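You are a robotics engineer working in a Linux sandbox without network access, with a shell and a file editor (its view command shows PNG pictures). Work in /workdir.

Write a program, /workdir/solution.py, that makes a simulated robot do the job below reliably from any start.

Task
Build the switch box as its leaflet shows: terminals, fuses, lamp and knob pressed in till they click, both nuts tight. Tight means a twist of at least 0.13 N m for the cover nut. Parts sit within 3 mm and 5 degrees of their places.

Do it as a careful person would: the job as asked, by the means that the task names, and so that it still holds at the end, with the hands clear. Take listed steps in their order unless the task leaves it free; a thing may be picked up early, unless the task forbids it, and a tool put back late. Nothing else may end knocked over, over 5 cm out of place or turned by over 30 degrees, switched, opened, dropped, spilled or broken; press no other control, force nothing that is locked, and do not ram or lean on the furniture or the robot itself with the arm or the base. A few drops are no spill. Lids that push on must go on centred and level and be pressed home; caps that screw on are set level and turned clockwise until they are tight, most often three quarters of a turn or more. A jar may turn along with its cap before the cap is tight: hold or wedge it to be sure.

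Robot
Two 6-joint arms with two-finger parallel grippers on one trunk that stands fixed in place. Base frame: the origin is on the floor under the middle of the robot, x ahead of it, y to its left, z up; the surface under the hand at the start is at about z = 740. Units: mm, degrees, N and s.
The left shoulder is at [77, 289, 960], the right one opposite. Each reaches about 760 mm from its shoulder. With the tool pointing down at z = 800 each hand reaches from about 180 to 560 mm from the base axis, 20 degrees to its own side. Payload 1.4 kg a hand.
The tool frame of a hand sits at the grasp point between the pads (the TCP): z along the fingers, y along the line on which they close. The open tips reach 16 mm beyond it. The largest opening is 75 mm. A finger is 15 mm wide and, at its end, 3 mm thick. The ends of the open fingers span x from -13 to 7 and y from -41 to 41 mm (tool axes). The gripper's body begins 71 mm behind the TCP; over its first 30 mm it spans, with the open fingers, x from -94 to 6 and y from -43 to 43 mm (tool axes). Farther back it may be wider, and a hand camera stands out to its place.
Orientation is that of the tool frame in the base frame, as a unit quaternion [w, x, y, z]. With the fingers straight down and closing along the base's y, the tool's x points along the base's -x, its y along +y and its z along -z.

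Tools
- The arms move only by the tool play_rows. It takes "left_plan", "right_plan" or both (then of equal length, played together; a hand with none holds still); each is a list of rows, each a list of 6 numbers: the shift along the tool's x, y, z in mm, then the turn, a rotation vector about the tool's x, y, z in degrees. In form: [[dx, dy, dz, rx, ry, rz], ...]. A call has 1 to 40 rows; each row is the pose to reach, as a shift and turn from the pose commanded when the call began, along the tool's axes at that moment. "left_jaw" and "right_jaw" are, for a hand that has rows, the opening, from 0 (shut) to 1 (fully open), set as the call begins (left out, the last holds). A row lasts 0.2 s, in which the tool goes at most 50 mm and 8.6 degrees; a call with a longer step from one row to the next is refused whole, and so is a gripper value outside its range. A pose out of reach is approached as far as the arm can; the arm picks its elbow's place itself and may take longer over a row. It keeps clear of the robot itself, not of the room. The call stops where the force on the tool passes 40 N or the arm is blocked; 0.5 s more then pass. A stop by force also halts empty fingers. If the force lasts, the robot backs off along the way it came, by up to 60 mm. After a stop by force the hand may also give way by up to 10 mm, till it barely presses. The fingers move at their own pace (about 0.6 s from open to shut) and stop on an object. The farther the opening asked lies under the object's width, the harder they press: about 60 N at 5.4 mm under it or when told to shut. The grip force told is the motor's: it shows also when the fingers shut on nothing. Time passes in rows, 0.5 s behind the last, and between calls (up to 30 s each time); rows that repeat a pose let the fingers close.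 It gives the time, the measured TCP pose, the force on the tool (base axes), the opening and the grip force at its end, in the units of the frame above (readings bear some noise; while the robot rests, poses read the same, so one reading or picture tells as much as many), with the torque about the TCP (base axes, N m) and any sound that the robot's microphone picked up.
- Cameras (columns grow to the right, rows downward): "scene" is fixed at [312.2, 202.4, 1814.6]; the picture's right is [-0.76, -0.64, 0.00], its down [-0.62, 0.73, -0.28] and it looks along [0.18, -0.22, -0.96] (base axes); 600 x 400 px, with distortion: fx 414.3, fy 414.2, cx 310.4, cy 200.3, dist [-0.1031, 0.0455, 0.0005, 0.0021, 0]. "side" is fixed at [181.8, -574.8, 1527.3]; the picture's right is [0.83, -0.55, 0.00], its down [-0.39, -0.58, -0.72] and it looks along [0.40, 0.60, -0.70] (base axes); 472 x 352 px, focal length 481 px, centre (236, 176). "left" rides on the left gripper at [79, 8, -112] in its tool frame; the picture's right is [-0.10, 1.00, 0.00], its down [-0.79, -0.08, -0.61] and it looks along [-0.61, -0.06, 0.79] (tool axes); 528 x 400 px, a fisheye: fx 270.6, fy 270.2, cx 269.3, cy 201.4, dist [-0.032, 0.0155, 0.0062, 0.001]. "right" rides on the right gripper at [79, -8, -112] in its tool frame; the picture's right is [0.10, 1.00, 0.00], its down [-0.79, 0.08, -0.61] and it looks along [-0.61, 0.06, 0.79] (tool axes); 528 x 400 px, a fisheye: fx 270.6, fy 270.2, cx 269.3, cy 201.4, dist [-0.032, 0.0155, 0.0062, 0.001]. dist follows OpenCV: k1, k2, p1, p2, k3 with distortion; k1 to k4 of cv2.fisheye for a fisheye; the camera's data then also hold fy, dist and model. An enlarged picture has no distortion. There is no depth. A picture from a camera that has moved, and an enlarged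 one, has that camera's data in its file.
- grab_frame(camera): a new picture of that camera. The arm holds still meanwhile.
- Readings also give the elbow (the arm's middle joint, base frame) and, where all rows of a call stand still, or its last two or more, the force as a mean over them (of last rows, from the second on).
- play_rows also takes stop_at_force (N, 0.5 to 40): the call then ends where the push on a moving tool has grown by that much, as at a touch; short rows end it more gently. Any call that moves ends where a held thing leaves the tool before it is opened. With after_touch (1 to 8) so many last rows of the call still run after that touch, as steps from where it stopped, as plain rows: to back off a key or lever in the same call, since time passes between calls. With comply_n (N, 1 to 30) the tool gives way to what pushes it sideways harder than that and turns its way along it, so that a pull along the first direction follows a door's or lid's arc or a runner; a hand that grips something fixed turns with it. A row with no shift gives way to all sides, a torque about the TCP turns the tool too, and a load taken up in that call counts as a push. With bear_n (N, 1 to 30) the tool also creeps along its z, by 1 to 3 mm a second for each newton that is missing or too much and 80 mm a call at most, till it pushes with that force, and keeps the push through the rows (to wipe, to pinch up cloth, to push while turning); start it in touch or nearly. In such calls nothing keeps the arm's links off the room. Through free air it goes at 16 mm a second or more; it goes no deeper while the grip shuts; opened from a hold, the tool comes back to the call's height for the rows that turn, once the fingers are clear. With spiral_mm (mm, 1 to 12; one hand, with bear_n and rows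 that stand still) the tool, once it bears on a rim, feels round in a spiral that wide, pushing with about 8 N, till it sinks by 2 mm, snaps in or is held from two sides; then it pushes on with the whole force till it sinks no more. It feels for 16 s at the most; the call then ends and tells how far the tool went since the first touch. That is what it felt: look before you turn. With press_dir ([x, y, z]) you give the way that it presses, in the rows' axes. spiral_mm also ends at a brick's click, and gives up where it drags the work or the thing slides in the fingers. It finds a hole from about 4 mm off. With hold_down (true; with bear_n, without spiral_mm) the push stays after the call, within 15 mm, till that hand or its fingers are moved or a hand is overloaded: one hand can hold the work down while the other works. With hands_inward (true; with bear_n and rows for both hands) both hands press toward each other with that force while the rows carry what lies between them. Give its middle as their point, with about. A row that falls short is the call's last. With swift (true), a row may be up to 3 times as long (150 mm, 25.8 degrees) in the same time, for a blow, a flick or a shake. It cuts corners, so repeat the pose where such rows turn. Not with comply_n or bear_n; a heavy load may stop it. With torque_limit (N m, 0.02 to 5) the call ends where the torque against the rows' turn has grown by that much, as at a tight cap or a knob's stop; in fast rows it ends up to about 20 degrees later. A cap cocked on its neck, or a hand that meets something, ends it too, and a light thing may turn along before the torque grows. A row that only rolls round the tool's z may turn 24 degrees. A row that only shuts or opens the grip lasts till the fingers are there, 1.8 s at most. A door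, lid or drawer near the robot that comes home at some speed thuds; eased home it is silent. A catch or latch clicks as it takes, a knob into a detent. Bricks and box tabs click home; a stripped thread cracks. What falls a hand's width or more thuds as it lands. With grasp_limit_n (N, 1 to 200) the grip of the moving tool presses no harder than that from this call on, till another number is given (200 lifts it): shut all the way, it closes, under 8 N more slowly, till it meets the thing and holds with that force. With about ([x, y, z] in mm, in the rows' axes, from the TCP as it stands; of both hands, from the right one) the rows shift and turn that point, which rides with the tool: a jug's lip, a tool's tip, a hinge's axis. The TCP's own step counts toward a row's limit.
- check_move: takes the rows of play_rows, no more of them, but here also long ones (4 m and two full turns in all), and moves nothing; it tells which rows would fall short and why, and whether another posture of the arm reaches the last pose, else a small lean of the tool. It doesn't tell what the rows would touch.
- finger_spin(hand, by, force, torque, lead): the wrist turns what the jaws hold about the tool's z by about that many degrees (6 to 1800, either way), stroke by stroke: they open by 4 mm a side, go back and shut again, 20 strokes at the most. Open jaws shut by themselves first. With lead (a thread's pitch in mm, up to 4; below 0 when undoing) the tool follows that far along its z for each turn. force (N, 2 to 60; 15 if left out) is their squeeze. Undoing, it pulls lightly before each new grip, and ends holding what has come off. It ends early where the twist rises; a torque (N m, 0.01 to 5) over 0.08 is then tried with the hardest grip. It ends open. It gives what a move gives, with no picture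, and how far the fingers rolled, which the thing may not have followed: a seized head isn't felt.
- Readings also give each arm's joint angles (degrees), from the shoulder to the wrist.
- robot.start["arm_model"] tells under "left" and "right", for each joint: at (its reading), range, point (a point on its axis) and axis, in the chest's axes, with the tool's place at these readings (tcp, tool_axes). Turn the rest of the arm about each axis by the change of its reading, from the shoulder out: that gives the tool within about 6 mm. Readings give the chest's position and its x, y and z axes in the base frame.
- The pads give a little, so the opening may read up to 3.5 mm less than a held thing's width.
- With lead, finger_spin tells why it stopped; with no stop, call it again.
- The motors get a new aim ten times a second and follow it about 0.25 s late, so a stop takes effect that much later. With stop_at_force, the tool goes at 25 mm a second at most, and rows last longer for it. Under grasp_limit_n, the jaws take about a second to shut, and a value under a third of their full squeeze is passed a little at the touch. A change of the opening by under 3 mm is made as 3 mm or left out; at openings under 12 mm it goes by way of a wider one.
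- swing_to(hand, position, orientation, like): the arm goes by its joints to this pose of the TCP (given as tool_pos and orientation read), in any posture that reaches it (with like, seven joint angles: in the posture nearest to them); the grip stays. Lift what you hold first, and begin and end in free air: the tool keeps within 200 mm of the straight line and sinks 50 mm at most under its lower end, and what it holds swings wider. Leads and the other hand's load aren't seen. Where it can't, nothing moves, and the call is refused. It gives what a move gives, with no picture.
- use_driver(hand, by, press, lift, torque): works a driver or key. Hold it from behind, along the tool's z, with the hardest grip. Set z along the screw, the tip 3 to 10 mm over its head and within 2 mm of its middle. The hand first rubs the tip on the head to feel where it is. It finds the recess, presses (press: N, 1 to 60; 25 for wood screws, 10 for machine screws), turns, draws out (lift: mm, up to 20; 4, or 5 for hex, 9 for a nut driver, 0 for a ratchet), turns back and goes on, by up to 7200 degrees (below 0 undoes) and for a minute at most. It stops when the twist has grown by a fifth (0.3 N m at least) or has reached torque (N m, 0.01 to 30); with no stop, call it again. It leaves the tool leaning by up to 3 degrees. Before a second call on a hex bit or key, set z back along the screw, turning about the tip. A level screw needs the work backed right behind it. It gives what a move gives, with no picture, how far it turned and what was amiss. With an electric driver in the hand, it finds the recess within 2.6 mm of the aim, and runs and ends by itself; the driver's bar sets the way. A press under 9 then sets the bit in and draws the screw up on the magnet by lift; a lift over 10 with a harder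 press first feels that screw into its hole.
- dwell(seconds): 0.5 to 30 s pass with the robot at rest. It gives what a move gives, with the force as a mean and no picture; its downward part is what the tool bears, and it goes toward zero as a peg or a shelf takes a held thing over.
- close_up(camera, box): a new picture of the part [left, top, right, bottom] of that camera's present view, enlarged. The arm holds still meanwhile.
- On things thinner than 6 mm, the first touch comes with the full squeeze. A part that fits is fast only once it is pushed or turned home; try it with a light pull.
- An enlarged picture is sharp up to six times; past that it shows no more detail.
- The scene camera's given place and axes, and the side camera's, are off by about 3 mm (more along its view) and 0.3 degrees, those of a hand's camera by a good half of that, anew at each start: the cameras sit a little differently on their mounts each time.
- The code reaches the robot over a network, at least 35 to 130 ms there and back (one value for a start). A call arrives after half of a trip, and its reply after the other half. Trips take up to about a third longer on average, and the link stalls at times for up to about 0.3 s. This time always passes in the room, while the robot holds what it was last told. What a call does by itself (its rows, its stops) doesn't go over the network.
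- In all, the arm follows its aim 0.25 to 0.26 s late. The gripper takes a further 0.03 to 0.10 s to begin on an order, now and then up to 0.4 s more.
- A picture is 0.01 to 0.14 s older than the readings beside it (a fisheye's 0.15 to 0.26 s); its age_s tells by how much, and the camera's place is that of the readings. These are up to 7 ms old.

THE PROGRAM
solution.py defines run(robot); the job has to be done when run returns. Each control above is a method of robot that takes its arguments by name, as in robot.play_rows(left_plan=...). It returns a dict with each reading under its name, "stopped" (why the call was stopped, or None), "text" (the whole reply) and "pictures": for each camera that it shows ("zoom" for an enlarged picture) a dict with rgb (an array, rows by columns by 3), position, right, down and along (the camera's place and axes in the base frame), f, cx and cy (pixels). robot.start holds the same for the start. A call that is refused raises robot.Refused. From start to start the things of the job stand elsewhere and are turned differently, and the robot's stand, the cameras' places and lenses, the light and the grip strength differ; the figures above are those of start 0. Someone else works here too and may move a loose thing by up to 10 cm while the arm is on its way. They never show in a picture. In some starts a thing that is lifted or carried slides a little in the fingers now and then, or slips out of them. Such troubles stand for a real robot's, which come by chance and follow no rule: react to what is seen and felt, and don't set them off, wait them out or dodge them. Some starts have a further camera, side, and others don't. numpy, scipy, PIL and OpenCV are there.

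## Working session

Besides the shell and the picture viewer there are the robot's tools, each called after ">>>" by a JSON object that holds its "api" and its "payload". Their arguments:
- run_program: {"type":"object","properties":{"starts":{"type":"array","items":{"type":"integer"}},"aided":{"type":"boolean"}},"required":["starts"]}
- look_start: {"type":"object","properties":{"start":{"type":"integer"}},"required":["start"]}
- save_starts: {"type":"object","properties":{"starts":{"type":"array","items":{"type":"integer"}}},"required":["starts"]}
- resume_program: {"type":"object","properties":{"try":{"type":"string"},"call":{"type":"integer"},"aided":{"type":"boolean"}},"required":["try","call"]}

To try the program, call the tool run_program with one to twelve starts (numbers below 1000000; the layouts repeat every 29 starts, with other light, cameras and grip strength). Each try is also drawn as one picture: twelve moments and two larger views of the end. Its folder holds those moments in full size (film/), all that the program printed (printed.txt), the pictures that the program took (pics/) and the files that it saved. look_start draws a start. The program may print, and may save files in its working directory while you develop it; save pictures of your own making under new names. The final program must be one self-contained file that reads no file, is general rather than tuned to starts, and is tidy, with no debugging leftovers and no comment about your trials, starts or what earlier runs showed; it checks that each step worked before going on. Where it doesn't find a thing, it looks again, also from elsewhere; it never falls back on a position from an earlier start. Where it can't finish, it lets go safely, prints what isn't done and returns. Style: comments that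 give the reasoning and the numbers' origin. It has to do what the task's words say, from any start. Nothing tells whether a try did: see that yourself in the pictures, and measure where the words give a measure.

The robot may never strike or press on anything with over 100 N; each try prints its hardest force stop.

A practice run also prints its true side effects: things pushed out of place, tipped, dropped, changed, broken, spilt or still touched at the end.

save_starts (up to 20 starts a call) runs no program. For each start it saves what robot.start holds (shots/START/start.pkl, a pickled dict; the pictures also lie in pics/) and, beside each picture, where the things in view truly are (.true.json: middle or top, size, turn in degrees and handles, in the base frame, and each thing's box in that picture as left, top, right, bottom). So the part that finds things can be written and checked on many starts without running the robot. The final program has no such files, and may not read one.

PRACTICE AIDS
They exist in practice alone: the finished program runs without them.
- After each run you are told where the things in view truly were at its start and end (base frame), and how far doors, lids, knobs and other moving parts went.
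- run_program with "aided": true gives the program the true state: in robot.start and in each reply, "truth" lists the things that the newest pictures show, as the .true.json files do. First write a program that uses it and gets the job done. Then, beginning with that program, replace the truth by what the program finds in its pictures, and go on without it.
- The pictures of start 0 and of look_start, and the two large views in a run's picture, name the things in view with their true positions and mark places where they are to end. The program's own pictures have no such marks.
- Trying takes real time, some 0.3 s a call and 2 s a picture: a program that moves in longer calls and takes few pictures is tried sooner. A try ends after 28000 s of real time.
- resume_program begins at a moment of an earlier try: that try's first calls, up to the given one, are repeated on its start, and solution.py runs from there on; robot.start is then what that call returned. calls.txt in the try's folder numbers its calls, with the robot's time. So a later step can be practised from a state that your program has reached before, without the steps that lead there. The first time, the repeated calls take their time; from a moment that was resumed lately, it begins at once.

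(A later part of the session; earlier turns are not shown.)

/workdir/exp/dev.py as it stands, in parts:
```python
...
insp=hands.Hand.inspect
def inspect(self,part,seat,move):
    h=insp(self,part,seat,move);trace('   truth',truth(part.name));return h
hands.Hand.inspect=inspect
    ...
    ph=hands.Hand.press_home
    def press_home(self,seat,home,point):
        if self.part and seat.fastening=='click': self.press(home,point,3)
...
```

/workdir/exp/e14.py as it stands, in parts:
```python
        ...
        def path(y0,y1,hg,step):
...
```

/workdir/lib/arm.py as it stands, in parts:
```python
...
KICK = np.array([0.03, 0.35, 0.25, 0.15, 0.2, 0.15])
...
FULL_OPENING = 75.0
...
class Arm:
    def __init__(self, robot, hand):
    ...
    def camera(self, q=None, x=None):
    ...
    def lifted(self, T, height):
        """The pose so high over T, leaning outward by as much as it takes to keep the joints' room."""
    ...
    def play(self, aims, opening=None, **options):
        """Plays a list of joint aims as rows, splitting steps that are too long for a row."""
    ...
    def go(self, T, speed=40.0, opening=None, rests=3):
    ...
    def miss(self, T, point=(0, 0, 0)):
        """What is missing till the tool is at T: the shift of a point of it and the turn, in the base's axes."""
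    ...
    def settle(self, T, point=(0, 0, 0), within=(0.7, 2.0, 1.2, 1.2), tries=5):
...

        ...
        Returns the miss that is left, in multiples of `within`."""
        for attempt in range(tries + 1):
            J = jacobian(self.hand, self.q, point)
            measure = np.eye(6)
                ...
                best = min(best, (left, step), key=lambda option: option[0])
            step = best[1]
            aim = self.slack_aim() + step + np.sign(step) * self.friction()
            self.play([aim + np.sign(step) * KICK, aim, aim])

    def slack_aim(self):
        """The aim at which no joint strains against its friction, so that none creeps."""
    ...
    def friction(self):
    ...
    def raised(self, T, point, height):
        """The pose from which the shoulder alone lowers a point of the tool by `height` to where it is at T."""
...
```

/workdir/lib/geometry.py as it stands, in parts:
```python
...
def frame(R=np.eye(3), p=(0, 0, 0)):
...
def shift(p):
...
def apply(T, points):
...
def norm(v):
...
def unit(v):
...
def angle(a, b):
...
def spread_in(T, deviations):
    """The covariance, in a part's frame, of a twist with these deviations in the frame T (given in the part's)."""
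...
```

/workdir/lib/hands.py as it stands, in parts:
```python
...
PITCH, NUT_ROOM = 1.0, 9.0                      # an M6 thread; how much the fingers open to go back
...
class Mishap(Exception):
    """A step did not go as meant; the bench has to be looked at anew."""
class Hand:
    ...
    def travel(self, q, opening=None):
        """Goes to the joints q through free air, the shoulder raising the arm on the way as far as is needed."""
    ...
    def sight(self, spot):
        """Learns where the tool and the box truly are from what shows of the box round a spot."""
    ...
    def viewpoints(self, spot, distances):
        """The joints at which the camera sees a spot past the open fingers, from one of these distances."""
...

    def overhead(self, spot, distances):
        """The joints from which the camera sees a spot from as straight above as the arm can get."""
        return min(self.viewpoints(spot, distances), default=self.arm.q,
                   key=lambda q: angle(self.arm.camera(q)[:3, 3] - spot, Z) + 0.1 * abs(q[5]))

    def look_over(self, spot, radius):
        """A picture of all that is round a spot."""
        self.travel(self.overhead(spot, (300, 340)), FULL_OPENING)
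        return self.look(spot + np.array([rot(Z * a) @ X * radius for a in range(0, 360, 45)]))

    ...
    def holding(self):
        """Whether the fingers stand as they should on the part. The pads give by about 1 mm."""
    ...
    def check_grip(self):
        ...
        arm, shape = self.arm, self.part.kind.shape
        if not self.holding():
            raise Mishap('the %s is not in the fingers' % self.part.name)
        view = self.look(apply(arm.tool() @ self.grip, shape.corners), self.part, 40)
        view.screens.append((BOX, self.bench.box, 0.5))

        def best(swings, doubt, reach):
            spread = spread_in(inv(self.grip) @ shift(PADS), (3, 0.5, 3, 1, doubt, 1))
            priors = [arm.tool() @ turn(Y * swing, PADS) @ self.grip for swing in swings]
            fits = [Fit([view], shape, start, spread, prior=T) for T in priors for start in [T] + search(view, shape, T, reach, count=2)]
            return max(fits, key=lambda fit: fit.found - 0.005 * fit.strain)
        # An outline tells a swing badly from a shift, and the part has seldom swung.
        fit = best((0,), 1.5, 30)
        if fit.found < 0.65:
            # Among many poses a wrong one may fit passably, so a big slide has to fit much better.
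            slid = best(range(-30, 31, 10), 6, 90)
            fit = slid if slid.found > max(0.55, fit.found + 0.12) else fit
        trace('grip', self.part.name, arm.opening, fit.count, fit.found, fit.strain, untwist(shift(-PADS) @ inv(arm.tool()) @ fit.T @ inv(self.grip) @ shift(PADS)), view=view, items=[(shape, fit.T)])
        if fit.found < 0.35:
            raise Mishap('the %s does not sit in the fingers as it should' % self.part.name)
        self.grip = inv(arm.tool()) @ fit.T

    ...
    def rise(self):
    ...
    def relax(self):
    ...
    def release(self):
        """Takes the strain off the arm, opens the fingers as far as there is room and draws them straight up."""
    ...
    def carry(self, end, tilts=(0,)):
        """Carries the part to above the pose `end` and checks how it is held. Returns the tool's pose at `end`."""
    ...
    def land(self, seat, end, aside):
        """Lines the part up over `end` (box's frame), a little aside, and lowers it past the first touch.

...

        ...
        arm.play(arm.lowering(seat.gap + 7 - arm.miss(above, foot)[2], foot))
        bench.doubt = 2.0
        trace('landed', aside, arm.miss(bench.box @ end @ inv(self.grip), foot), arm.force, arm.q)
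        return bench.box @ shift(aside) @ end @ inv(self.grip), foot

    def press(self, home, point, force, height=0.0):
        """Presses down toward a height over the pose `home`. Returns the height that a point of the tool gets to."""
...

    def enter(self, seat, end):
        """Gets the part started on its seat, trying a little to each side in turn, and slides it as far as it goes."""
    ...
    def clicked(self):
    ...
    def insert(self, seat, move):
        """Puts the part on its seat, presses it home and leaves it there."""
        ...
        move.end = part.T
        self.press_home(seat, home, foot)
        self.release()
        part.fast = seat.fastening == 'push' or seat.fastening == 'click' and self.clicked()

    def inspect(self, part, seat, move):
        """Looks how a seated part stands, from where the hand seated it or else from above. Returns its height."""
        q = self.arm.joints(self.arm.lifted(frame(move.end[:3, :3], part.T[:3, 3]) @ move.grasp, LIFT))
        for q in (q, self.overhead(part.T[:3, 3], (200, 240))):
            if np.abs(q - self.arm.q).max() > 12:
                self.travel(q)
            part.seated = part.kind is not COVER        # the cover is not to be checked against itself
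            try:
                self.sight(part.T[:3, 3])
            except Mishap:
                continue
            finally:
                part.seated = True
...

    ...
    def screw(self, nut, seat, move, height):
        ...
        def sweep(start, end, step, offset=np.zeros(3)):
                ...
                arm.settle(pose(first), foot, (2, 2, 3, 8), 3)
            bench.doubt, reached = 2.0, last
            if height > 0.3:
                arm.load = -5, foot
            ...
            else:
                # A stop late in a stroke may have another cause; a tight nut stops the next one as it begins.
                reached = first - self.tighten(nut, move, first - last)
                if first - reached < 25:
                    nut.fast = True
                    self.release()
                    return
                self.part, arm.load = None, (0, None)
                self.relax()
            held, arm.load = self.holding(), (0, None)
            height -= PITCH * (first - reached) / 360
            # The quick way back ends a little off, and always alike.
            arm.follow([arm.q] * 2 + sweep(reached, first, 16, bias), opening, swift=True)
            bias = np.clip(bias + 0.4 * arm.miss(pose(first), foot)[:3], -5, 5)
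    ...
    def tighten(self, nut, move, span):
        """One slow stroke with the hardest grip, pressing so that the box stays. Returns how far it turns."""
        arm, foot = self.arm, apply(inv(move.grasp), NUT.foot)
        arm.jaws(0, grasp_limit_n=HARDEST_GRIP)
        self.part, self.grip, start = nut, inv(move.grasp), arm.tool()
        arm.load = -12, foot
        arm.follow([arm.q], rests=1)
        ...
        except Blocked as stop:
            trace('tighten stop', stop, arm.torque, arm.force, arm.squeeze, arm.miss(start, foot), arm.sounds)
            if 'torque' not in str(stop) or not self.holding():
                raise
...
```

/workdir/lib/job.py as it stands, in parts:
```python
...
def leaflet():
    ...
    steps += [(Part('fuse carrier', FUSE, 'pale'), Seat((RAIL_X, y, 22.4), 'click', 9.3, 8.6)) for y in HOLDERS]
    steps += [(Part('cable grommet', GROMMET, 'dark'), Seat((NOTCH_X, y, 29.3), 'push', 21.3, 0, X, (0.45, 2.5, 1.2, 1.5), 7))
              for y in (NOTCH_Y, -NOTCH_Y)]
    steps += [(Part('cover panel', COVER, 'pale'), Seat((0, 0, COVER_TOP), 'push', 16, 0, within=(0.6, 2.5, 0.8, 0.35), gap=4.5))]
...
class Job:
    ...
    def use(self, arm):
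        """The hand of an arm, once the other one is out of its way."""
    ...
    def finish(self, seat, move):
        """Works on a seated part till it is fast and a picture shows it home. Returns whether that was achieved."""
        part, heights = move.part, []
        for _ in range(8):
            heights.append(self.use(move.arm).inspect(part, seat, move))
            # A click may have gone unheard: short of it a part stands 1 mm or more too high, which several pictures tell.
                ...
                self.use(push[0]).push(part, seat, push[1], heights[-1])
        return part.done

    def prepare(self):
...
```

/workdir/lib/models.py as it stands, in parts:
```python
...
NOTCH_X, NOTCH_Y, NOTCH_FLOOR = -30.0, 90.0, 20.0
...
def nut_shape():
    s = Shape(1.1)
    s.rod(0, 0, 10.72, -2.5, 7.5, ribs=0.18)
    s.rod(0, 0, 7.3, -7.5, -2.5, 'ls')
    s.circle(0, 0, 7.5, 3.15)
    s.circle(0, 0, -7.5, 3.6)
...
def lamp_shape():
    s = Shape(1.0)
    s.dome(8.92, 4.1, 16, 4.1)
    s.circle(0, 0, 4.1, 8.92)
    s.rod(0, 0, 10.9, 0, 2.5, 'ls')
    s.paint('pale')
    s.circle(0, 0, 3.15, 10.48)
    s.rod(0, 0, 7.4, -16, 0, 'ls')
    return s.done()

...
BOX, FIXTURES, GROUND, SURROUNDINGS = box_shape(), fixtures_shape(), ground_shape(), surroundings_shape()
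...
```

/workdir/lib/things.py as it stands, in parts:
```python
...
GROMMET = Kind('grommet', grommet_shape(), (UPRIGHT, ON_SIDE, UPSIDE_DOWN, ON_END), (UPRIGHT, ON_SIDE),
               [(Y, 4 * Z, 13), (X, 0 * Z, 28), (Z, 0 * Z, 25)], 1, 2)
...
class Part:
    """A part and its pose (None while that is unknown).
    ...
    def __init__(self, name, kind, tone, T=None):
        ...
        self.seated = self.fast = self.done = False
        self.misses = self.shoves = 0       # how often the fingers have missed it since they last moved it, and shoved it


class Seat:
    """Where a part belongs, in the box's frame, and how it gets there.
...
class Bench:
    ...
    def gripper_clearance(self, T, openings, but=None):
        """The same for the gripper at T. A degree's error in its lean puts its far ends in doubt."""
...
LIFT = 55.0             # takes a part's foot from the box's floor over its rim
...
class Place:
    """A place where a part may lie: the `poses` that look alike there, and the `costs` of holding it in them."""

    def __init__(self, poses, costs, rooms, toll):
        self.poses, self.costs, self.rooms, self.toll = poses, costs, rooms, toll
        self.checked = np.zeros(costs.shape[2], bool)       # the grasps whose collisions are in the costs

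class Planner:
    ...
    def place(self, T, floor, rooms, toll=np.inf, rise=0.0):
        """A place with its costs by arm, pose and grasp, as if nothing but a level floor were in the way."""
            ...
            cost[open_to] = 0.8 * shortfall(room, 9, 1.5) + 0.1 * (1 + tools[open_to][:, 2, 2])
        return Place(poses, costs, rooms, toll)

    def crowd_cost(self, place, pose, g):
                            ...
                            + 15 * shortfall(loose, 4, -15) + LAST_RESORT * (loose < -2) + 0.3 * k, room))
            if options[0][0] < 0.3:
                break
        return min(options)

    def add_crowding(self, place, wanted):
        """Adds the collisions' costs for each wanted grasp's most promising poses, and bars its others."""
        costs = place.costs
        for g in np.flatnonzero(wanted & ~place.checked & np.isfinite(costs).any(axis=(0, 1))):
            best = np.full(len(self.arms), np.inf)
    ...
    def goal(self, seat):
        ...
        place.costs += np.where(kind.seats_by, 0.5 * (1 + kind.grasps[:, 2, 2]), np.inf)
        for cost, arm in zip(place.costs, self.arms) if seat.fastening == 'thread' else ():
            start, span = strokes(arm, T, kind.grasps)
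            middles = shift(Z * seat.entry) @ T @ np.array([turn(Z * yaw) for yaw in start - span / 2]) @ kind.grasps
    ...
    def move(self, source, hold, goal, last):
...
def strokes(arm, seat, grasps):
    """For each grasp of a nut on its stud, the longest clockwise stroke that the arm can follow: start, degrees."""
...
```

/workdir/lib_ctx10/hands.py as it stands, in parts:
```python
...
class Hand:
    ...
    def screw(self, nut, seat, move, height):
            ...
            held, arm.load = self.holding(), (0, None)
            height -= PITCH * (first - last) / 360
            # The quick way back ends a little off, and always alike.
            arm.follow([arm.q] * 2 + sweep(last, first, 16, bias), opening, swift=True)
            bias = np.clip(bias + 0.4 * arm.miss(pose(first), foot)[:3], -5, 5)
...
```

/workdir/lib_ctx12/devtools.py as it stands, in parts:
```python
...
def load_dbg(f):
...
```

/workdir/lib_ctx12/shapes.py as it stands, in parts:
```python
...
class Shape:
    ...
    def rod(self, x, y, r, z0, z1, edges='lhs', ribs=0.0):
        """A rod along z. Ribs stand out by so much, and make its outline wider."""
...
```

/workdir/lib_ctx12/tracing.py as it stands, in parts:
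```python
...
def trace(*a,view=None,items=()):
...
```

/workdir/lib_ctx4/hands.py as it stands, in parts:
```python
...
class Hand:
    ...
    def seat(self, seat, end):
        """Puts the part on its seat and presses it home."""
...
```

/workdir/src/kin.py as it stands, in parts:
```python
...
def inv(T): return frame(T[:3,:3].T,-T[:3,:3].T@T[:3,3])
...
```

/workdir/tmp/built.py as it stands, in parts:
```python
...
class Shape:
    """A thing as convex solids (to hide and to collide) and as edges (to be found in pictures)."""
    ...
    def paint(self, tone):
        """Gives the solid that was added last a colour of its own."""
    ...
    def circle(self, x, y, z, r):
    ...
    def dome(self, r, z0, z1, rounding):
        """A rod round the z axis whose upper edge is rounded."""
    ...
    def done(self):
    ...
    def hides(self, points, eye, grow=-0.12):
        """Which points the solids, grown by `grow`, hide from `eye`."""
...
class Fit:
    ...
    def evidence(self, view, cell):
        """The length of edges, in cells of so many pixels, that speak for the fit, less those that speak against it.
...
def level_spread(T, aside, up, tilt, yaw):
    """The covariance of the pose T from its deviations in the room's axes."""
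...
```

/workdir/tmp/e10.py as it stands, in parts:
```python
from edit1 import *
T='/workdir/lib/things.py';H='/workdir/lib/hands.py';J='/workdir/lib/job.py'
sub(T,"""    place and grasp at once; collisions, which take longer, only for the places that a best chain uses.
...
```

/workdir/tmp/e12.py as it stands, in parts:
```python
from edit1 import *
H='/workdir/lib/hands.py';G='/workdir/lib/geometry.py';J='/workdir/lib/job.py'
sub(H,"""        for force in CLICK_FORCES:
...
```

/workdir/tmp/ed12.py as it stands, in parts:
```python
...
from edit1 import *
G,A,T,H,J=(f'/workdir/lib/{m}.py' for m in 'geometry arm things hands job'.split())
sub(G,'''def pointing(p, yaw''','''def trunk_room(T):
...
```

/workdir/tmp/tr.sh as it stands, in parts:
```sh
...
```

```bash
cd /workdir && grep -n -e "refit cable" -e "grip cable" runs/043_start124/trace.txt | sed 's/  */ /g' | awk '{print $1,$3,$6,$7,$8,$NF}' | tr '\n' ';' | cut -c1-1500; cat > tmp/g5.py <<'EOF'
from gdata import *
import collections
R=collections.defaultdict(list)
for g in grips():
    if g['first'] and g['count']>40 and abs(g['change'][4])<4:
        v,kind,tool,grip,T=load(g);P=tool@grip
        R[kind.name].append((angle(apply(inv(P),v.T[:3,3]),Z),g['found'],unit(P[:3,3]-v.T[:3,3])@(T-P)[:3,3]))
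for k,r in R.items():
    r=np.array(r);print(k,*[f"[{a}-{b}: n{m.sum()} f{r[m,1].mean():.2f} d{r[m,2].mean():+.2f}+-{r[m,2].std():.2f}]" for a,b in ((0,20),(20,40),(40,60),(60,80),(80,110),(110,180)) for m in [(r[:,0]>=a)&(r[:,0]<b)] if m.any()])
EOF
echo; cd tmp; python3 g5.py
```

```text
697:[290 refit 162 0.95 0.37 #65;711:[296 grip 27.20 87 0.76 #66;723:[303 refit 203 0.89 0.41 #67;739:[310 grip 12.00 127 0.81 #68;746:[314 grip 12.00 127 0.77 #71;762:[322 grip 12.00 127 0.77 #73;778:[330 grip 12.00 126 0.80 #75;795:[339 refit 157 0.86 0.46 #77;802:[341 refit 201 0.04 0.01 #78;931:[361 refit 199 0.73 0.42 #80;947:[368 grip 12.10 87 0.67 #81;954:[372 grip 12.10 86 0.70 #84;968:[379 grip 12.00 86 0.70 #86;984:[387 grip 12.00 86 0.66 #88;1002:[396 grip 12.00 86 0.72 #90;1020:[405 grip 12.00 86 0.67 #92;1038:[414 grip 12.00 85 0.68 #94;1054:[422 grip 12.00 86 0.68 #96;1074:[432 grip 12.00 87 0.65 #99;1205:[464 refit 200 0.78 0.62 #101;1219:[470 grip 12.00 122 0.73 #102;1226:[474 grip 12.00 122 0.77 #105;1249:[486 refit 120 0.81 0.46 #107;

terminal [0-20: n12 f0.63 d+2.53+-1.63] [20-40: n12 f0.77 d-0.64+-0.65] [40-60: n21 f0.74 d-0.10+-0.73] [60-80: n20 f0.80 d-0.38+-0.71] [80-110: n37 f0.82 d-0.75+-0.75] [110-180: n13 f0.75 d-0.11+-0.39]
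fuse [0-20: n7 f0.94 d-0.17+-1.14] [20-40: n2 f0.89 d+1.45+-1.08] [40-60: n11 f0.81 d-0.77+-0.89] [60-80: n11 f0.72 d-1.28+-0.71] [80-110: n16 f0.82 d-0.73+-0.61] [110-180: n6 f0.71 d+0.49+-0.43]
grommet [0-20: n2 f0.91 d-0.57+-0.11] [40-60: n23 f0.78 d-0.27+-0.57] [60-80: n8 f0.71 d-0.07+-0.65] [80-110: n4 f0.78 d-0.33+-0.53]
cover [40-60: n10 f0.88 d-0.10+-0.29] [60-80: n4 f0.86 d-0.09+-0.30]
nut [20-40: n1 f0.43 d-0.82+-0.00] [40-60: n17 f0.51 d+0.82+-0.61] [60-80: n9 f0.69 d+0.91+-0.60] [80-110: n4 f0.81 d+0.52+-1.26] [110-180: n1 f0.58 d+0.52+-0.00]
knob [0-20: n2 f0.70 d+0.16+-0.18] [20-40: n5 f0.68 d+0.14+-0.40] [40-60: n5 f0.72 d-0.16+-0.46] [60-80: n3 f0.78 d-0.63+-0.36]
lamp [0-20: n3 f0.76 d-0.20+-0.99] [20-40: n5 f0.56 d+1.06+-0.34] [40-60: n4 f0.54 d+1.28+-1.21] [60-80: n1 f0.55 d+1.51+-0.00]
```

```bash
cd /workdir && python3 tmp/raw2.py 340 1 043_start124:78 043_start124:80 043_start124:81 043_start124:84 043_start124:101 043_start124:102 043_start121:83 043_start130:86 043_start119:124 043_start127:126 043_start128:111 043_start116:92
```

```text
(no output)
```

View /workdir/tmp/m.png

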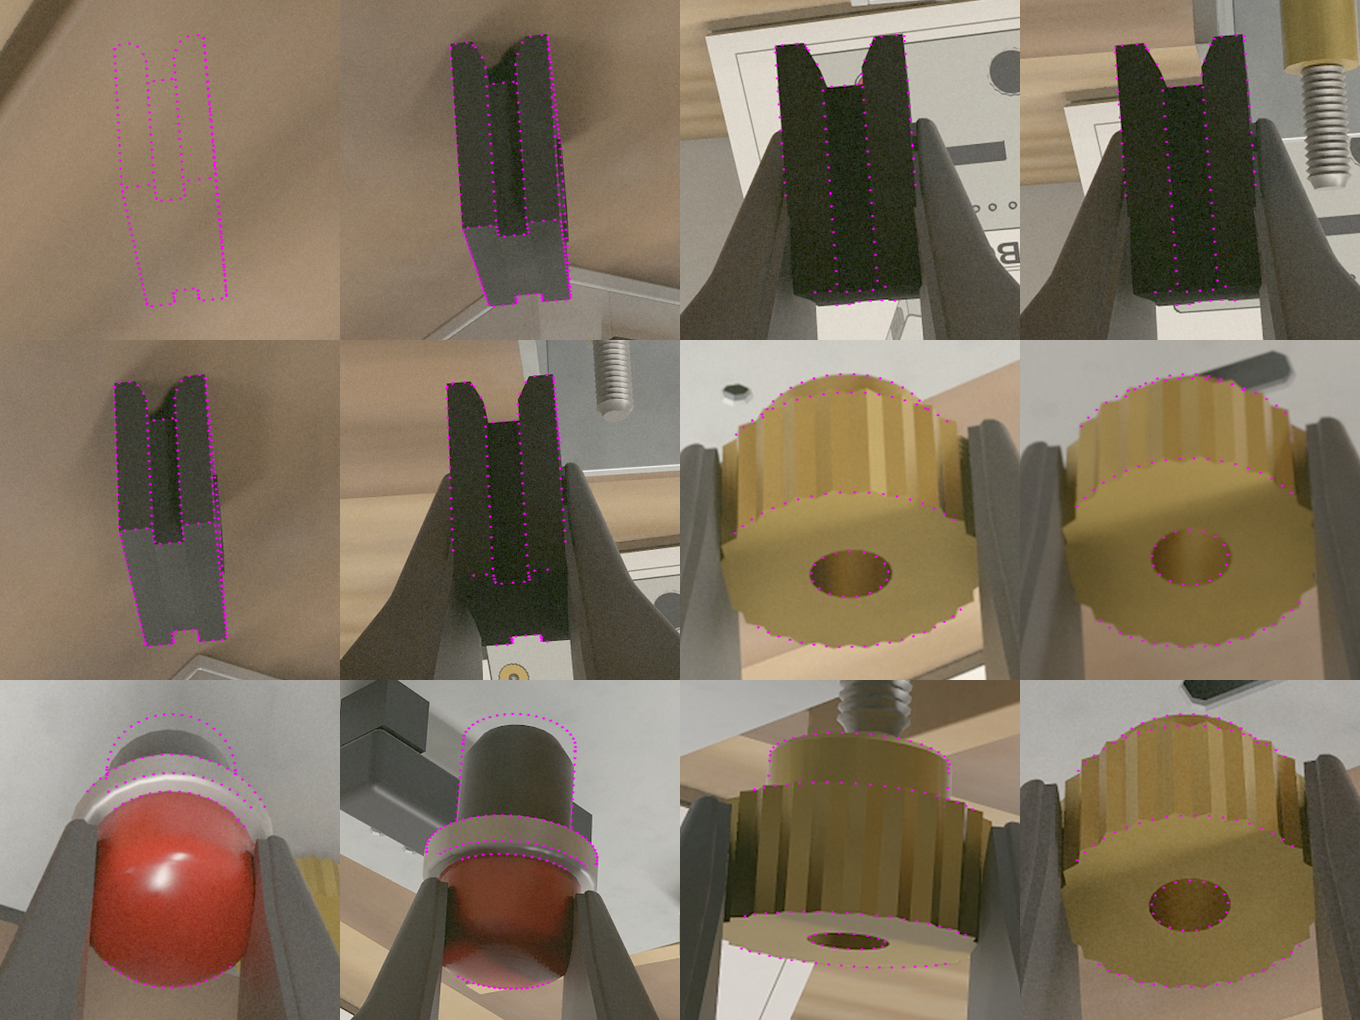

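```bash
cd /workdir/tmp && cat > g6.py <<'EOF'
from gdata import *
which=sys.argv[1]
def nut(p):
    s = Shape(1.1)
    s.rod(0, 0, p[0], p[1], 7.5, ribs=0.18)
    s.rod(0, 0, p[2], -7.5, p[1], 'ls')
    s.circle(0, 0, 7.5, p[3])
    s.circle(0, 0, -7.5, 3.6)
    return s.done()
def lamp(p):
    s = Shape(1.0)
    s.dome(p[0], 4.1, 16, p[1])
    s.circle(0, 0, 4.1, p[0])
    s.rod(0, 0, p[2], 0, p[3], 'ls')
    s.circle(0, 0, 3.15, p[4])
    s.rod(0, 0, p[5], p[6], 0, 's')
    s.rod(0, 0, p[7], -16, p[6], 'l')
    return s.done()
make,p,steps={'nut':(nut,[10.72,-2.5,7.3,3.15],[.06,.15,.08,.05]),'lamp':(lamp,[8.92,4.1,10.9,2.5,10.48,7.4,-13,6.3],[.06,.3,.06,.15,.1,.06,.7,.25])}[which]
D=[(g,*load(g)) for g in grips() if which in g['name'] and g['first'] and g['count']>40]
def score(p):
    sh=make(p);R=[]
    for g,v,kind,tool,grip,T in D:
        P=tool@grip;f=Fit([v],sh,T,spread_in(inv(grip)@shift(PADS),(3,.5,3,1,1.5,1)),prior=P,blurs=(4,2.5,1.5,1.2))
        R.append((f.found,unit(P[:3,3]-v.T[:3,3])@(f.T-P)[:3,3]))
    R=np.array(R);return R[:,0].mean()-.03*abs(R[:,1].mean()),R[:,0].mean(),R[:,1].mean(),R[:,1].std()
p=np.array(p,float);best=score(p);print(len(D),p,np.array(best))
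for it in range(3):
    for k,h in enumerate(steps):
        for sg in (-1,1):
            while True:
                q=p.copy();q[k]+=sg*h;s=score(q)
                if s[0]<=best[0]+.001: break
                p,best=q,s
    print(p,np.round(best,3))
EOF
(OMP_NUM_THREADS=1 python3 g6.py nut > n.txt & OMP_NUM_THREADS=1 python3 g6.py lamp > l.txt; wait); cat n.txt l.txt
```

```text
32 [10.72 -2.5   7.3   3.15] [0.57 0.6  0.75 0.77]
[10.54 -2.65  7.22  3.3 ] [0.66 0.67 0.26 0.87]
[10.48 -2.65  7.22  3.3 ] [0.66 0.67 0.09 0.94]
[10.48 -2.65  7.22  3.3 ] [0.66 0.67 0.09 0.94]
14 [  8.92   4.1   10.9    2.5   10.48   7.4  -13.     6.3 ] [0.61 0.64 1.14 1.59]
[  8.86   4.7   10.96   2.5   10.18   7.52 -13.7    6.05] [ 0.72  0.73 -0.28  2.04]
[  8.92   4.7   10.96   2.8   10.18   7.46 -13.7    5.55] [ 0.75  0.76 -0.24  1.48]
[  8.92   4.7   10.96   2.8   10.28   7.4  -13.7    5.55] [ 0.76  0.76 -0.07  1.33]
```

```bash
cd /workdir/tmp && cat > g7.py <<'EOF'
from gdata import *
def nut(p):
    s = Shape(1.1)
    s.rod(0, 0, p[0], p[1], 7.5, ribs=10.9-p[0])
    s.rod(0, 0, p[2], -7.5, p[1], 'ls')
    s.circle(0, 0, 7.5, p[3])
    s.circle(0, 0, -7.5, 3.6)
    return s.done()
def lamp(p):
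    s = Shape(1.0)
    s.dome(p[0], 4.1, 16, p[1])
    s.circle(0, 0, 4.1, p[0])
    s.rod(0, 0, p[2], 0, p[3], 'ls')
    s.circle(0, 0, 3.15, p[4])
    s.rod(0, 0, p[5], p[6], 0, 's')
    s.rod(0, 0, p[7], -16, p[6], 'l')
    return s.done()
for which,make,ps in (('nut',nut,[[10.72,-2.5,7.3,3.15],[10.6,-2.6,7.22,3.25],[10.5,-2.65,7.22,3.3]]),('lamp',lamp,[[8.92,4.1,10.9,2.5,10.48,7.4,-15.9,7.4],[8.92,4.7,10.96,2.8,10.28,7.4,-13.7,5.55],[8.92,4.4,10.93,2.7,10.35,7.4,-13.7,5.55]])):
    D=[]
    for run in sorted(glob.glob('/workdir/runs/037*')+glob.glob('/workdir/runs/043*')):
        L=open(run+'/trace.txt').read().splitlines()
        for i,l in enumerate(L):
            m=re.match(r'\[(\d+) \d+s\] refit \w+ '+which+r' (\d+) ([\d.]+) .*#(\d+)',l)
            if m and float(m[3])>.4:
                w,v,items=load_dbg(f'{run}/dbg/{int(m[4]):03d}.pkl');D.append(('INSPECT' in L[i+1],v,items[0][1]))
    for p in ps:
        sh=make(p);R=[]
        for ins,v,T in D:
            f=Fit([v],sh,T,level_spread(T,3,3,.7,3),blurs=(4,2.5,1.5,1.2));R.append((ins,f.found,unit(T[:3,3]-v.T[:3,3])@(f.T-T)[:3,3]))
        R=np.array(R);print(which,p,*[f"[{'inspect' if k else 'approach'} n{m.sum()} f{R[m,1].mean():.2f} d{R[m,2].mean():+.2f}+-{R[m,2].std():.2f}]" for k in (0,1) for m in [R[:,0]==k]])
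EOF
python3 g7.py
```

```text
Traceback (most recent call last):
  File "/workdir/tmp/g7.py", line 29, in <module>
    f=Fit([v],sh,T,level_spread(T,3,3,.7,3),blurs=(4,2.5,1.5,1.2));R.append((ins,f.found,unit(T[:3,3]-v.T[:3,3])@(f.T-T)[:3,3]))
                   ^^^^^^^^^^^^
NameError: name 'level_spread' is not defined
```

```bash
cd /workdir/tmp && sed -i '1a from finding import *' g7.py && python3 g7.py
```

```text
nut [10.72, -2.5, 7.3, 3.15] [approach n28 f0.64 d-0.31+-0.29] [inspect n63 f0.63 d-0.73+-0.71]
nut [10.6, -2.6, 7.22, 3.25] [approach n28 f0.68 d-0.74+-0.48] [inspect n63 f0.67 d-1.12+-0.77]
nut [10.5, -2.65, 7.22, 3.3] [approach n28 f0.67 d-1.15+-0.76] [inspect n63 f0.66 d-1.40+-0.81]
lamp [8.92, 4.1, 10.9, 2.5, 10.48, 7.4, -15.9, 7.4] [approach n12 f0.75 d-0.15+-0.26] [inspect n12 f0.74 d+0.25+-0.35]
lamp [8.92, 4.7, 10.96, 2.8, 10.28, 7.4, -13.7, 5.55] [approach n12 f0.71 d-1.27+-0.36] [inspect n12 f0.77 d-1.26+-0.53]
lamp [8.92, 4.4, 10.93, 2.7, 10.35, 7.4, -13.7, 5.55] [approach n12 f0.73 d-0.75+-0.27] [inspect n12 f0.77 d-0.57+-0.48]
```

```bash
cd /workdir && bash tmp/tr.sh 043_start127 519 545 200; tail -30 runs/043_start127/printed.txt | head -30 | cut -c1-200
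```

```text
[519 1751s] play l 20 [-24.48 61. 49.2 60.1 -27.69 -78.5 ] [0.22 2.28 1.1 0.75 0.06 -0.08] [-6. 2.1 4.6] 21.00 
[519 1751s] stroke 14 0.47 [0.61 -0.15 4.68 -0.97 -0.13 0.34] [0.01 -0.03 0.04] [-6. 2.1 4.6] 21.00 12.90 
[520 1758s] play l 16 [-35.86 62.12 46.21 63.3 30.31 73.9 ] [-0.09 1.42 -0.97 -0.57 0.48 -0.28] [-6.4 5.3 -1.2] 30.80 
[520 1758s] back [1.16 1.41 -0.34 -0.07 -0.26 -0.45] [0.63 -3.3 -2.36] 
[521 1759s] learn left 3 216 0.89 0.42 [0.84 0.11 -0.18 0.01 -0.03 0.23] #109
[521 1759s] box [2.8 -0.64 -0. 0. 0. 1.6 ] 
[522 1762s] play l 1 [-35.87 62.23 46. 63.48 30.31 73.9 ] [-0.08 1.31 -0.75 -0.75 0.48 -0.29] [-6.7 6.8 -0.1] 20.40 
[523 1766s] play l 2 [-35.73 62.36 45.98 63.5 29.79 73.9 ] [-0.22 2.72 1.62 1.34 -2.61 -0.29] [0.1 -0.3 7.4] 20.40 
[524 1795s] play l 38 [-24.54 57.71 55.72 54.12 -26.91 -72.4 ] [-0.02 5.24 1.96 3.06 1.81 -0.56] [-1.6 1.4 12.9] 20.20 
[524 1795s] tighten free [-0.06 0.11 0.07] [-1.6 1.4 12.9] 56.20 [1.06 -3.1 5.08 0.43 -1.32 139.39] [] 
[525 1800s] play l 3 [-24.47 57.34 55.64 53.92 -26.99 -72.3 ] [-0.08 0.14 -0.1 0.18 0.02 -0.29] [6.5 -1.8 3.8] 20.20 
[526 1806s] play l 16 [-35.4 63.3 43.93 63.94 30.2 73.49] [-0.37 0.71 0.45 -0.79 0.59 0.18] [-7.7 6. -0.3] 30.20 
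[526 1806s] back [-3.46 0.86 -0.5 0.16 -0.09 -0.31] [-0.76 -2.96 -2.56] 
[527 1807s] learn left 3 218 0.87 0.55 [-0.4 -0.07 -0.25 0.06 -0. 0.14] #110
[527 1807s] box [2.44 -0.74 -0. 0. 0. 1.74] 
[527 1807s] settle 0 [-1.73 0.33 -0.39 0.07 -0.03 -0.02] 
[528 1808s] play l 3 [-35.3 63.21 43.92 63.92 29.8 73.4 ] [-0.12 -0.17 -0.18 0.95 -0.74 -0.09] [0.4 -0.4 -0.2] 30.20 
[528 1808s] settle 1 [-1.59 0.6 -0.55 0.12 -0.05 -0.01] 
[529 1809s] play l 3 [-35.19 63.2 43.89 63.99 29.4 73.4 ] [-0.13 -0.25 -0.17 0.88 -0.6 -0.19] [2.4 -1.6 -1.3] 30.20 
[529 1809s] settle 2 [-1.18 1.13 -0.44 0.22 -0.14 -0. ] 
[530 1810s] play l 3 [-35.21 63.21 43.89 64.78 29.5 73.4 ] [-0.01 -0.27 -0.19 0.11 0.63 -0.19] [-3.2 1.9 -0.7] 30.20 
[530 1810s] settle 3 [0.23 0.07 -0.33 0.06 -0.35 -0.01] 
[531 1812s] play l 1 [-35.18 63.19 43.89 64.8 29.51 73.4 ] [-0.03 -0.25 -0.19 0.09 0.62 -0.18] [3.7 -2.9 0.5] 20.40 
[532 1815s] play l 2 [-35.18 63.5 43.7 65.1 29.01 73.3 ] [-0.03 2.56 1.79 1.03 -2.46 -0.08] [-6.1 5.1 4.4] 20.40 
[533 1840s] play l 38 [-24.81 56.12 58.29 50.97 -26.1 -69.4 ] [0.26 7.03 -1.22 6.6 1.53 -3.75] [3.1 -0.2 2.4] 20.20 stopped in row 35 (left hand): the torque grew by the amount asked
[533 1840s] tighten stop stopped in row 35 (left hand): the torque grew by the amount asked
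[534 1844s] play l 2 [-24.82 56.07 58.3 50.92 -26.11 -69.3 ] [-0.02 -0.21 -0.21 0.03 -0.05 -0.3 ] [0.3 1.1 0.5] 20.20 
[535 1851s] play l 15 [-35.61 63.22 44.7 64.78 30. 75.5 ] [-0.27 0.27 0.63 -1.98 0.82 -1.57] [-1.8 2.3 0.6] 30.20 
[535 1851s] back [2.49 -0.09 2.81 0.16 -0.76 -1.7 ] [0.24 -2.99 -1.44] 
[536 1852s] learn left 3 207 0.90 0.12 [0.47 -0.02 -0.07 -0.01 -0.02 0.11] #111
[536 1852s] box [2.88 -0.75 -0. 0. 0. 1.85] 
[536 1852s] settle 0 [1.2 0.21 1.38 0.05 -0.26 -0.2 ] 
[537 1853s] play l 3 [-35.5 63.13 42.93 65.82 30.3 75.8 ] [-0.13 -0.17 0.37 -1.06 0.82 -0.48] [-6.3 4.2 -0.4] 30.20 
[537 1853s] settle 1 [0.3 0.31 -2.94 0.16 0.04 -0.23] 
[538 1854s] play l 3 [-35.52 63.17 42.79 66.2 30.4 76.4 ] [0. -0.29 1.95 -1.62 0.76 -0.79] [-2.1 1.4 0.8] 30.20 
[538 1854s] settle 2 [0.55 -0.02 -3.19 0.15 0.06 -0.3 ] 
[539 1855s] play l 3 [-35.48 63.18 43.09 66.19 30.41 77. ] [-0.06 -0.28 1.61 -1.46 0.77 -1.09] [-0.9 -0.5 0.6] 30.20 
[539 1855s] settle 3 [0.68 -0.08 -2.6 0.17 0.07 -0.36] 
[540 1857s] play l 1 [-35.91 62.79 42.91 66.52 30.3 77.3 ] [0.36 0.12 1.79 -1.78 0.88 -1.39] [-5. 3.1 -0.1] 0.00 
[541 1859s] play l 2 [-35.91 64.69 42.5 68.61 28.8 78.1 ] [0.23 0.97 2.19 -0.64 -1.56 -1.32] [-4.9 5.6 3.8] 0.00 
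[542 1889s] play l 38 [-25.58 58.24 56.01 55.29 -28.09 -67.8 ] [0.75 5.01 -0.66 3.32 3.2 -1.85] [-0.6 -2.7 9.5] 0.00 
[542 1889s] tighten free [0.04 0.05 0.03] [-0.6 -2.7 9.5] 40.50 [20.45 2.71 17.72 4.72 -2.74 139.47] [] 
[543 1893s] play l 3 [-25.81 57.44 57. 54.08 -28.4 -66.9 ] [0.24 0.54 -1.18 1.18 0.26 -1.09] [6.1 -1.7 3. ] 0.00 
[544 1902s] play l 16 [-35.8 64.12 43.01 65.8 30.2 75.4 ] [-0.22 -0.09 1.02 -2.23 0.65 -1.41] [-7.4 4.9 0.3] 30.00 
[544 1902s] back [2.76 1.4 2.92 -0.17 -0.85 -1.33] [1.34 -2.43 -0.27] 
[544 1902s] TROUBLE cover nut the fingers miss the nut 
[545 1903s] play l 2 [-35.68 64.18 41.87 67.07 30.11 76. ] [-0.1 -0.32 0.95 -1.3 0.04 -0.79] [-4.2 3.3 -0.5] 30.00 
cover nut: the fingers miss the nut
The switch box is built.
```

```bash
cd /workdir && cp -r lib lib_ctx13 && cat tmp/edit1.py && cat > tmp/e13.py <<'EOF'
import sys;sys.path.insert(0,'/workdir/tmp')
from edit1 import *
L='/workdir/lib/'
sub(L+'models.py',"""    s.rod(0, 0, 10.72, -2.5, 7.5, ribs=0.18)
    s.rod(0, 0, 7.3, -7.5, -2.5, 'ls')
    s.circle(0, 0, 7.5, 3.15)""","""    s.rod(0, 0, 10.58, -2.6, 7.5, ribs=0.32)
    s.rod(0, 0, 7.22, -7.5, -2.6, 'ls')
    s.circle(0, 0, 7.5, 3.25)""",
"""    s.dome(8.92, 4.1, 16, 4.1)
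    s.circle(0, 0, 4.1, 8.92)
    s.rod(0, 0, 10.9, 0, 2.5, 'ls')
    s.paint('pale')
    s.circle(0, 0, 3.15, 10.48)
    s.rod(0, 0, 7.4, -16, 0, 'ls')
""","""    s.dome(8.92, 4.1, 16, 4.2)
    s.circle(0, 0, 4.1, 8.92)
    s.rod(0, 0, 10.92, 0, 2.65, 'ls')
    s.paint('pale')
    s.circle(0, 0, 3.15, 10.38)
    s.rod(0, 0, 7.4, -13.7, 0, 's')
    s.rod(0, 0, 5.6, -16, -13.7, 'l')
""")
sub(L+'arm.py',"""        for attempt in range(tries + 1):
            J = jacobian""","""        kicks = np.array([KICK, KICK])      # going down, going up
        for attempt in range(tries + 1):
            J = jacobian""",
"""            step = best[1]
            aim = self.slack_aim() + step + np.sign(step) * self.friction()
            self.play([aim + np.sign(step) * KICK, aim, aim])
""","""            step, sense, before = best[1], np.sign(best[1]), self.q
            aim = self.slack_aim() + step + sense * self.friction()
            self.play([aim + sense * np.where(sense > 0, *kicks[::-1]), aim, aim])
            # A joint that bears much weight sticks harder, so its kick grows till it moves.
            went, size = sense * (self.q - before), np.abs(step)
            more = 0.3 * (went < 0.3 * size - 0.02) - 0.2 * (went > size + 0.25)
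            kicks = np.clip(kicks + more * [sense < 0, sense > 0], KICK, 1)
            trace('   trim', step, self.q - before)
""")
sub(L+'things.py',"""        self.misses = self.shoves = 0       # how often the fingers have missed it since they last moved it, and shoved it
""","""        # How often the fingers have missed it since they last moved it, have shoved it, and have met a stop with it.
        self.misses = self.shoves = self.stops = 0
""",
"""    def __init__(self, poses, costs, rooms, toll):
        self.poses, self.costs, self.rooms, self.toll = poses, costs, rooms, toll
""","""    def __init__(self, poses, costs, rooms, toll, rise):
        self.poses, self.costs, self.rooms, self.toll, self.rise = poses, costs, rooms, toll, rise
""",
"return Place(poses, costs, rooms, toll)","return Place(poses, costs, rooms, toll, rise)",
"""            if options[0][0] < 0.3:
                break
        return min(options)
""","""            if options[0][0] < 0.3:
                break
        cost, room = min(options)
        # A finger can slide closely past a neighbour only once the seat guides the part.
        if place.rise and fixed < 1.5:
            cost += 3 * (self.bench.gripper_clearance(shift(Z * 0.8 * place.rise) @ T, [width], self.part)[1] < 1.5)
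        return cost, room
""",
"""Upright fingers press best, and a nut needs long strokes.\"\"\"""","""Upright fingers press best, the camera should see the part, and a nut needs long strokes.\"\"\"""",
"""        for cost, arm in zip(place.costs, self.arms) if seat.fastening == 'thread' else ():
""","""        eyes = (inv(self.bench.box) @ place.poses[:, None] @ kind.grasps @ self.arms[0].mount)[..., :3, 3] + Z * seat.entry
        place.costs += 0.7 * BOX.hides(eyes.reshape(-1, 3), apply(seat.T, Z * seat.entry)).reshape(eyes.shape[:2])
        for cost, arm in zip(place.costs, self.arms) if seat.fastening == 'thread' else ():
""")
sub(L+'hands.py','''    def overhead(self, spot, distances):
        """The joints from which the camera sees a spot from as straight above as the arm can get."""
        return min(self.viewpoints(spot, distances), default=self.arm.q,
                   key=lambda q: angle(self.arm.camera(q)[:3, 3] - spot, Z) + 0.1 * abs(q[5]))
''','''    def slant(self, spot, q):
        """How many degrees off straight above the camera sees a spot from, at the joints q."""
        return angle(self.arm.camera(q)[:3, 3] - spot, Z)

    def vantages(self, spot, distances, slants):
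        """For each slant, the joints from which the camera sees a spot most nearly so."""
        joints = self.viewpoints(spot, distances)
        return [min(joints, default=self.arm.q, key=lambda q: abs(self.slant(spot, q) - slant) + 0.1 * abs(q[5]))
                for slant in slants]
''',
"self.travel(self.overhead(spot, (300, 340)), FULL_OPENING)","self.travel(*self.vantages(spot, (300, 340), [0]), FULL_OPENING)",
'''        view.screens.append((BOX, self.bench.box, 0.5))

        def best(''','''        view.screens.append((BOX, self.bench.box, 0.5))
        scale = view.f / norm((view.T - arm.tool() @ self.grip)[:3, 3])

        def best(''',
'''            return max(fits, key=lambda fit: fit.found - 0.005 * fit.strain)
        # An outline tells a swing badly from a shift, and the part has seldom swung.
        fit = best((0,), 1.5, 30)
        if fit.found < 0.65:
            # Among many poses a wrong one may fit passably, so a big slide has to fit much better.
            slid = best(range(-30, 31, 10), 6, 90)
            fit = slid if slid.found > max(0.55, fit.found + 0.12) else fit
''','''            return max(((fit.evidence(view, 1.6 * scale) - 0.15 * fit.strain, fit) for fit in fits), key=lambda pair: pair[0])
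        # An outline tells a swing badly from a shift, and the part has seldom swung.
        (worth, fit), (slid_worth, slid) = best((0,), 1.5, 30), best(range(-30, 31, 10), 6, 90)
        # Among many poses a wrong one may fit passably, so a big slide has to fit much better.
        fit = slid if slid_worth > 1.15 * abs(worth) + 3 and slid.found > 0.5 else fit
''',
'''        if fit.found < 0.35:
            raise Mishap('the %s does not sit''','''        if fit.count < 30:      # the box's wall hides the part
            return
        if fit.found < 0.35:
            raise Mishap('the %s does not sit''')
cut(L+'hands.py','    def enter(self, seat, end):','    def press_home(self','''    def back_off(self, seat, home, foot):
        """Draws the part up off its seat so gently that one that has caught keeps the hand down. Returns its height."""
        self.relax()
        self.arm.go(self.arm.raised(shift(Z * seat.entry) @ home, foot, seat.gap), 25)
        trace('backed off', -self.arm.miss(home, foot)[2], self.arm.force, self.arm.sounds)
        return -self.arm.miss(home, foot)[2]

    def enter(self, seat, end):
        """Gets the part started on its seat, trying a little to each side in turn, and slides it as far as it goes."""
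        arm, landing, deep = self.arm, None, seat.entry - 1.8
        # A picture errs most along the line of sight.
        step = 1.5 * unit((end - end @ inv(self.grip) @ arm.mount)[:3, 3] * [1, 1, 0]) if seat.tight is None else 0.5 * seat.tight
        steps = [0, 1, -1, 0, 2, -2, 3, -3, 1, -1]
        for _ in range(len(steps)):
            if not landing:
                self.carry(self.bench.box @ end)
            arm.sounds.clear()
            landing = self.land(seat, end, steps[0] * step)
            if not landing:
                self.rise()
                continue
            (home, foot), steps = landing, steps[1:]
            height = -arm.miss(home, foot)[2]
            # A chamfer may need a push to guide the part in.
            for force in (2, 7) if seat.fastening == 'click' else (2,):
                if height > deep:
                    height = self.press(home, foot, force, seat.entry - 2)
            if height > deep or norm(arm.miss(home, foot)[:2]) > 5:
                height = self.back_off(seat, home, foot)
            if height < deep:
                if height > seat.loose + 3:
                    arm.go(shift(Z * seat.loose) @ home, 25)
                    trace('slid', arm.miss(home, foot), arm.force)
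                return home, foot
        raise Mishap('the %s does not go in' % self.part.name)

''')
cut(L+'hands.py','        self.press_home(seat, home, foot)\n        self.release()','            if np.abs(q - self.arm.q).max() > 12:','''        self.press_home(seat, home, foot)
        part.fast = seat.fastening == 'push' or seat.fastening == 'click' and self.clicked()
        # A part that has not clicked may stand askew and would fall over, so it is better taken anew.
        if seat.fastening == 'click' and not part.fast and part.stops < 2 and self.back_off(seat, home, foot) > seat.entry:
            part.T, part.seated, part.stops = None, False, part.stops + 1
            raise Mishap('the %s does not click' % part.name)
        self.release()

    def inspect(self, part, seat, move, repeat):
        """Looks how a seated part stands, from where the hand seated it or from other sides. Returns its height."""
        spot = part.T[:3, 3]
        joints = [self.arm.joints(self.arm.lifted(frame(move.end[:3, :3], spot) @ move.grasp, LIFT))]
        # From straight above, a picture hardly tells the height.
        joints = joints * int(self.slant(spot, joints[0]) > 22) + self.vantages(spot, (200, 240), (40, 25))
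        for q in np.roll(joints, -(repeat // 3), axis=0):
''')
sub(L+'hands.py','''                # A stop late in a stroke may have another cause; a tight nut stops the next one as it begins.
                reached = first - self.tighten(nut, move, first - last)
                if first - reached < 25:
                    nut.fast = True
                    self.release()
                    return
                self.part, arm.load = None, (0, None)
                self.relax()
''','''                stop = self.tighten(nut, move, first - last)
                if stop is not None:
                    # One stop may have another cause; a tight nut stops a second stroke too, as it begins.
                    nut.fast, nut.stops = nut.stops > 0 and stop < 25, nut.stops + 1
                    self.release()
                    return
                self.part, arm.load = None, (0, None)
                self.relax()
''',
"            bench.doubt, reached = 2.0, last\n","            bench.doubt = 2.0\n",
"height -= PITCH * (first - reached) / 360","height -= PITCH * (first - last) / 360",
"sweep(reached, first, 16, bias)","sweep(last, first, 16, bias)",
'''pressing so that the box stays. Returns how far it turns."""''','''pressing so that the box stays. Returns where it stops, if it does."""''',
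'''        self.part, self.grip, start = nut, inv(move.grasp), arm.tool()
''','''        if not self.holding():
            raise Mishap('the fingers miss the nut')
        self.part, self.grip, start = nut, inv(move.grasp), arm.tool()
''',
'''arm.miss(start, foot), arm.sounds)
        return span''','''arm.miss(start, foot), arm.sounds)
        return None''')
sub(L+'job.py','''    steps += [(Part('cable grommet', GROMMET, 'dark'), Seat((NOTCH_X, y, 29.3), 'push', 21.3, 0, X, (0.45, 2.5, 1.2, 1.5), 7))
''','''    # A hand's camera takes the grommet in its fingers for 0.3 mm nearer than it is.
    steps += [(Part('cable grommet', GROMMET, 'dark'), Seat((NOTCH_X - 0.3, y, 29.3), 'push', 21.3, 0, X, (0.45, 2.5, 1.2, 1.5), 7))
''',
'''a picture shows it home. Returns whether that was achieved."""''','''a picture shows it home. Returns whether the job can go on."""''',
'''        for _ in range(8):
            heights.append(self.use(move.arm).inspect(part, seat, move))''','''        for repeat in range(9):
            heights.append(self.use(move.arm).inspect(part, seat, move, repeat))''',
"        return part.done\n","        return part.done or part.fast\n")
sub('/workdir/exp/dev.py',"def inspect(self,part,seat,move):\n    h=insp(self,part,seat,move)","def inspect(self,part,seat,move,r=0):\n    h=insp(self,part,seat,move,r)")
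EOF
python3 tmp/e13.py && sed -n '/    def insert/,/    def push/p' lib/hands.py
```

```text
def sub(path,*pairs):
    s=open(path).read()
    for a,b in zip(pairs[::2],pairs[1::2]):
        assert s.count(a)==1,(path,s.count(a),a)
        s=s.replace(a,b)
    open(path,'w').write(s)
def cut(path,start,end,new):
    s=open(path).read();assert s.count(start)==1,(start,s.count(start));a=s.index(start);b=s.index(end,a) if end else len(s)
    open(path,'w').write(s[:a]+new+s[b:])
    def insert(self, seat, move):
        """Puts the part on its seat, presses it home and leaves it there."""
        part, end = self.part, inv(self.bench.box) @ move.end
        if seat.fastening == 'thread':
            end = seat.T @ turn(Z * np.mean(self.stroke_ends(seat, move)))
        home, foot = self.enter(seat, end)
        part.T, part.seated = self.bench.box @ end, True
        move.end = part.T
        self.press_home(seat, home, foot)
        part.fast = seat.fastening == 'push' or seat.fastening == 'click' and self.clicked()
        # A part that has not clicked may stand askew and would fall over, so it is better taken anew.
        if seat.fastening == 'click' and not part.fast and part.stops < 2 and self.back_off(seat, home, foot) > seat.entry:
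            part.T, part.seated, part.stops = None, False, part.stops + 1
            raise Mishap('the %s does not click' % part.name)
        self.release()

    def inspect(self, part, seat, move, repeat):
        """Looks how a seated part stands, from where the hand seated it or from other sides. Returns its height."""
        spot = part.T[:3, 3]
        joints = [self.arm.joints(self.arm.lifted(frame(move.end[:3, :3], spot) @ move.grasp, LIFT))]
        # From straight above, a picture hardly tells the height.
        joints = joints * int(self.slant(spot, joints[0]) > 22) + self.vantages(spot, (200, 240), (40, 25))
        for q in np.roll(joints, -(repeat // 3), axis=0):
            if np.abs(q - self.arm.q).max() > 12:
                self.travel(q)
            part.seated = part.kind is not COVER        # the cover is not to be checked against itself
            try:
                self.sight(part.T[:3, 3])
            except Mishap:
                continue
            finally:
                part.seated = True
            home = part.kind.nearest_twin(self.bench.box @ seat.T, part.T)
            # One picture can't tell a height from a shift toward the camera; but the seat leaves little room to shift.
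            fit = self.refit(part, [shift(Z * share * seat.entry) @ home for share in (0, 0.5)], (0.3, 3, 0.7, 1.5))
            off = untwist(inv(home) @ fit.T)
            trace('INSPECT', part.name, off, fit.found)
            if fit.found > 0.35 and norm(off[:2]) < 3:
                # The cover's holes have some play on the studs, about as much as a picture errs.
                part.T = home @ twist(off * [0.5, 0.5, 0, 0, 0, 0.5 * (not part.kind.round)])
                return off[2]
        part.seated = part.fast = False
        raise Mishap('the %s is not on its seat' % part.name)

    def push(self, part, seat, T, height):
```

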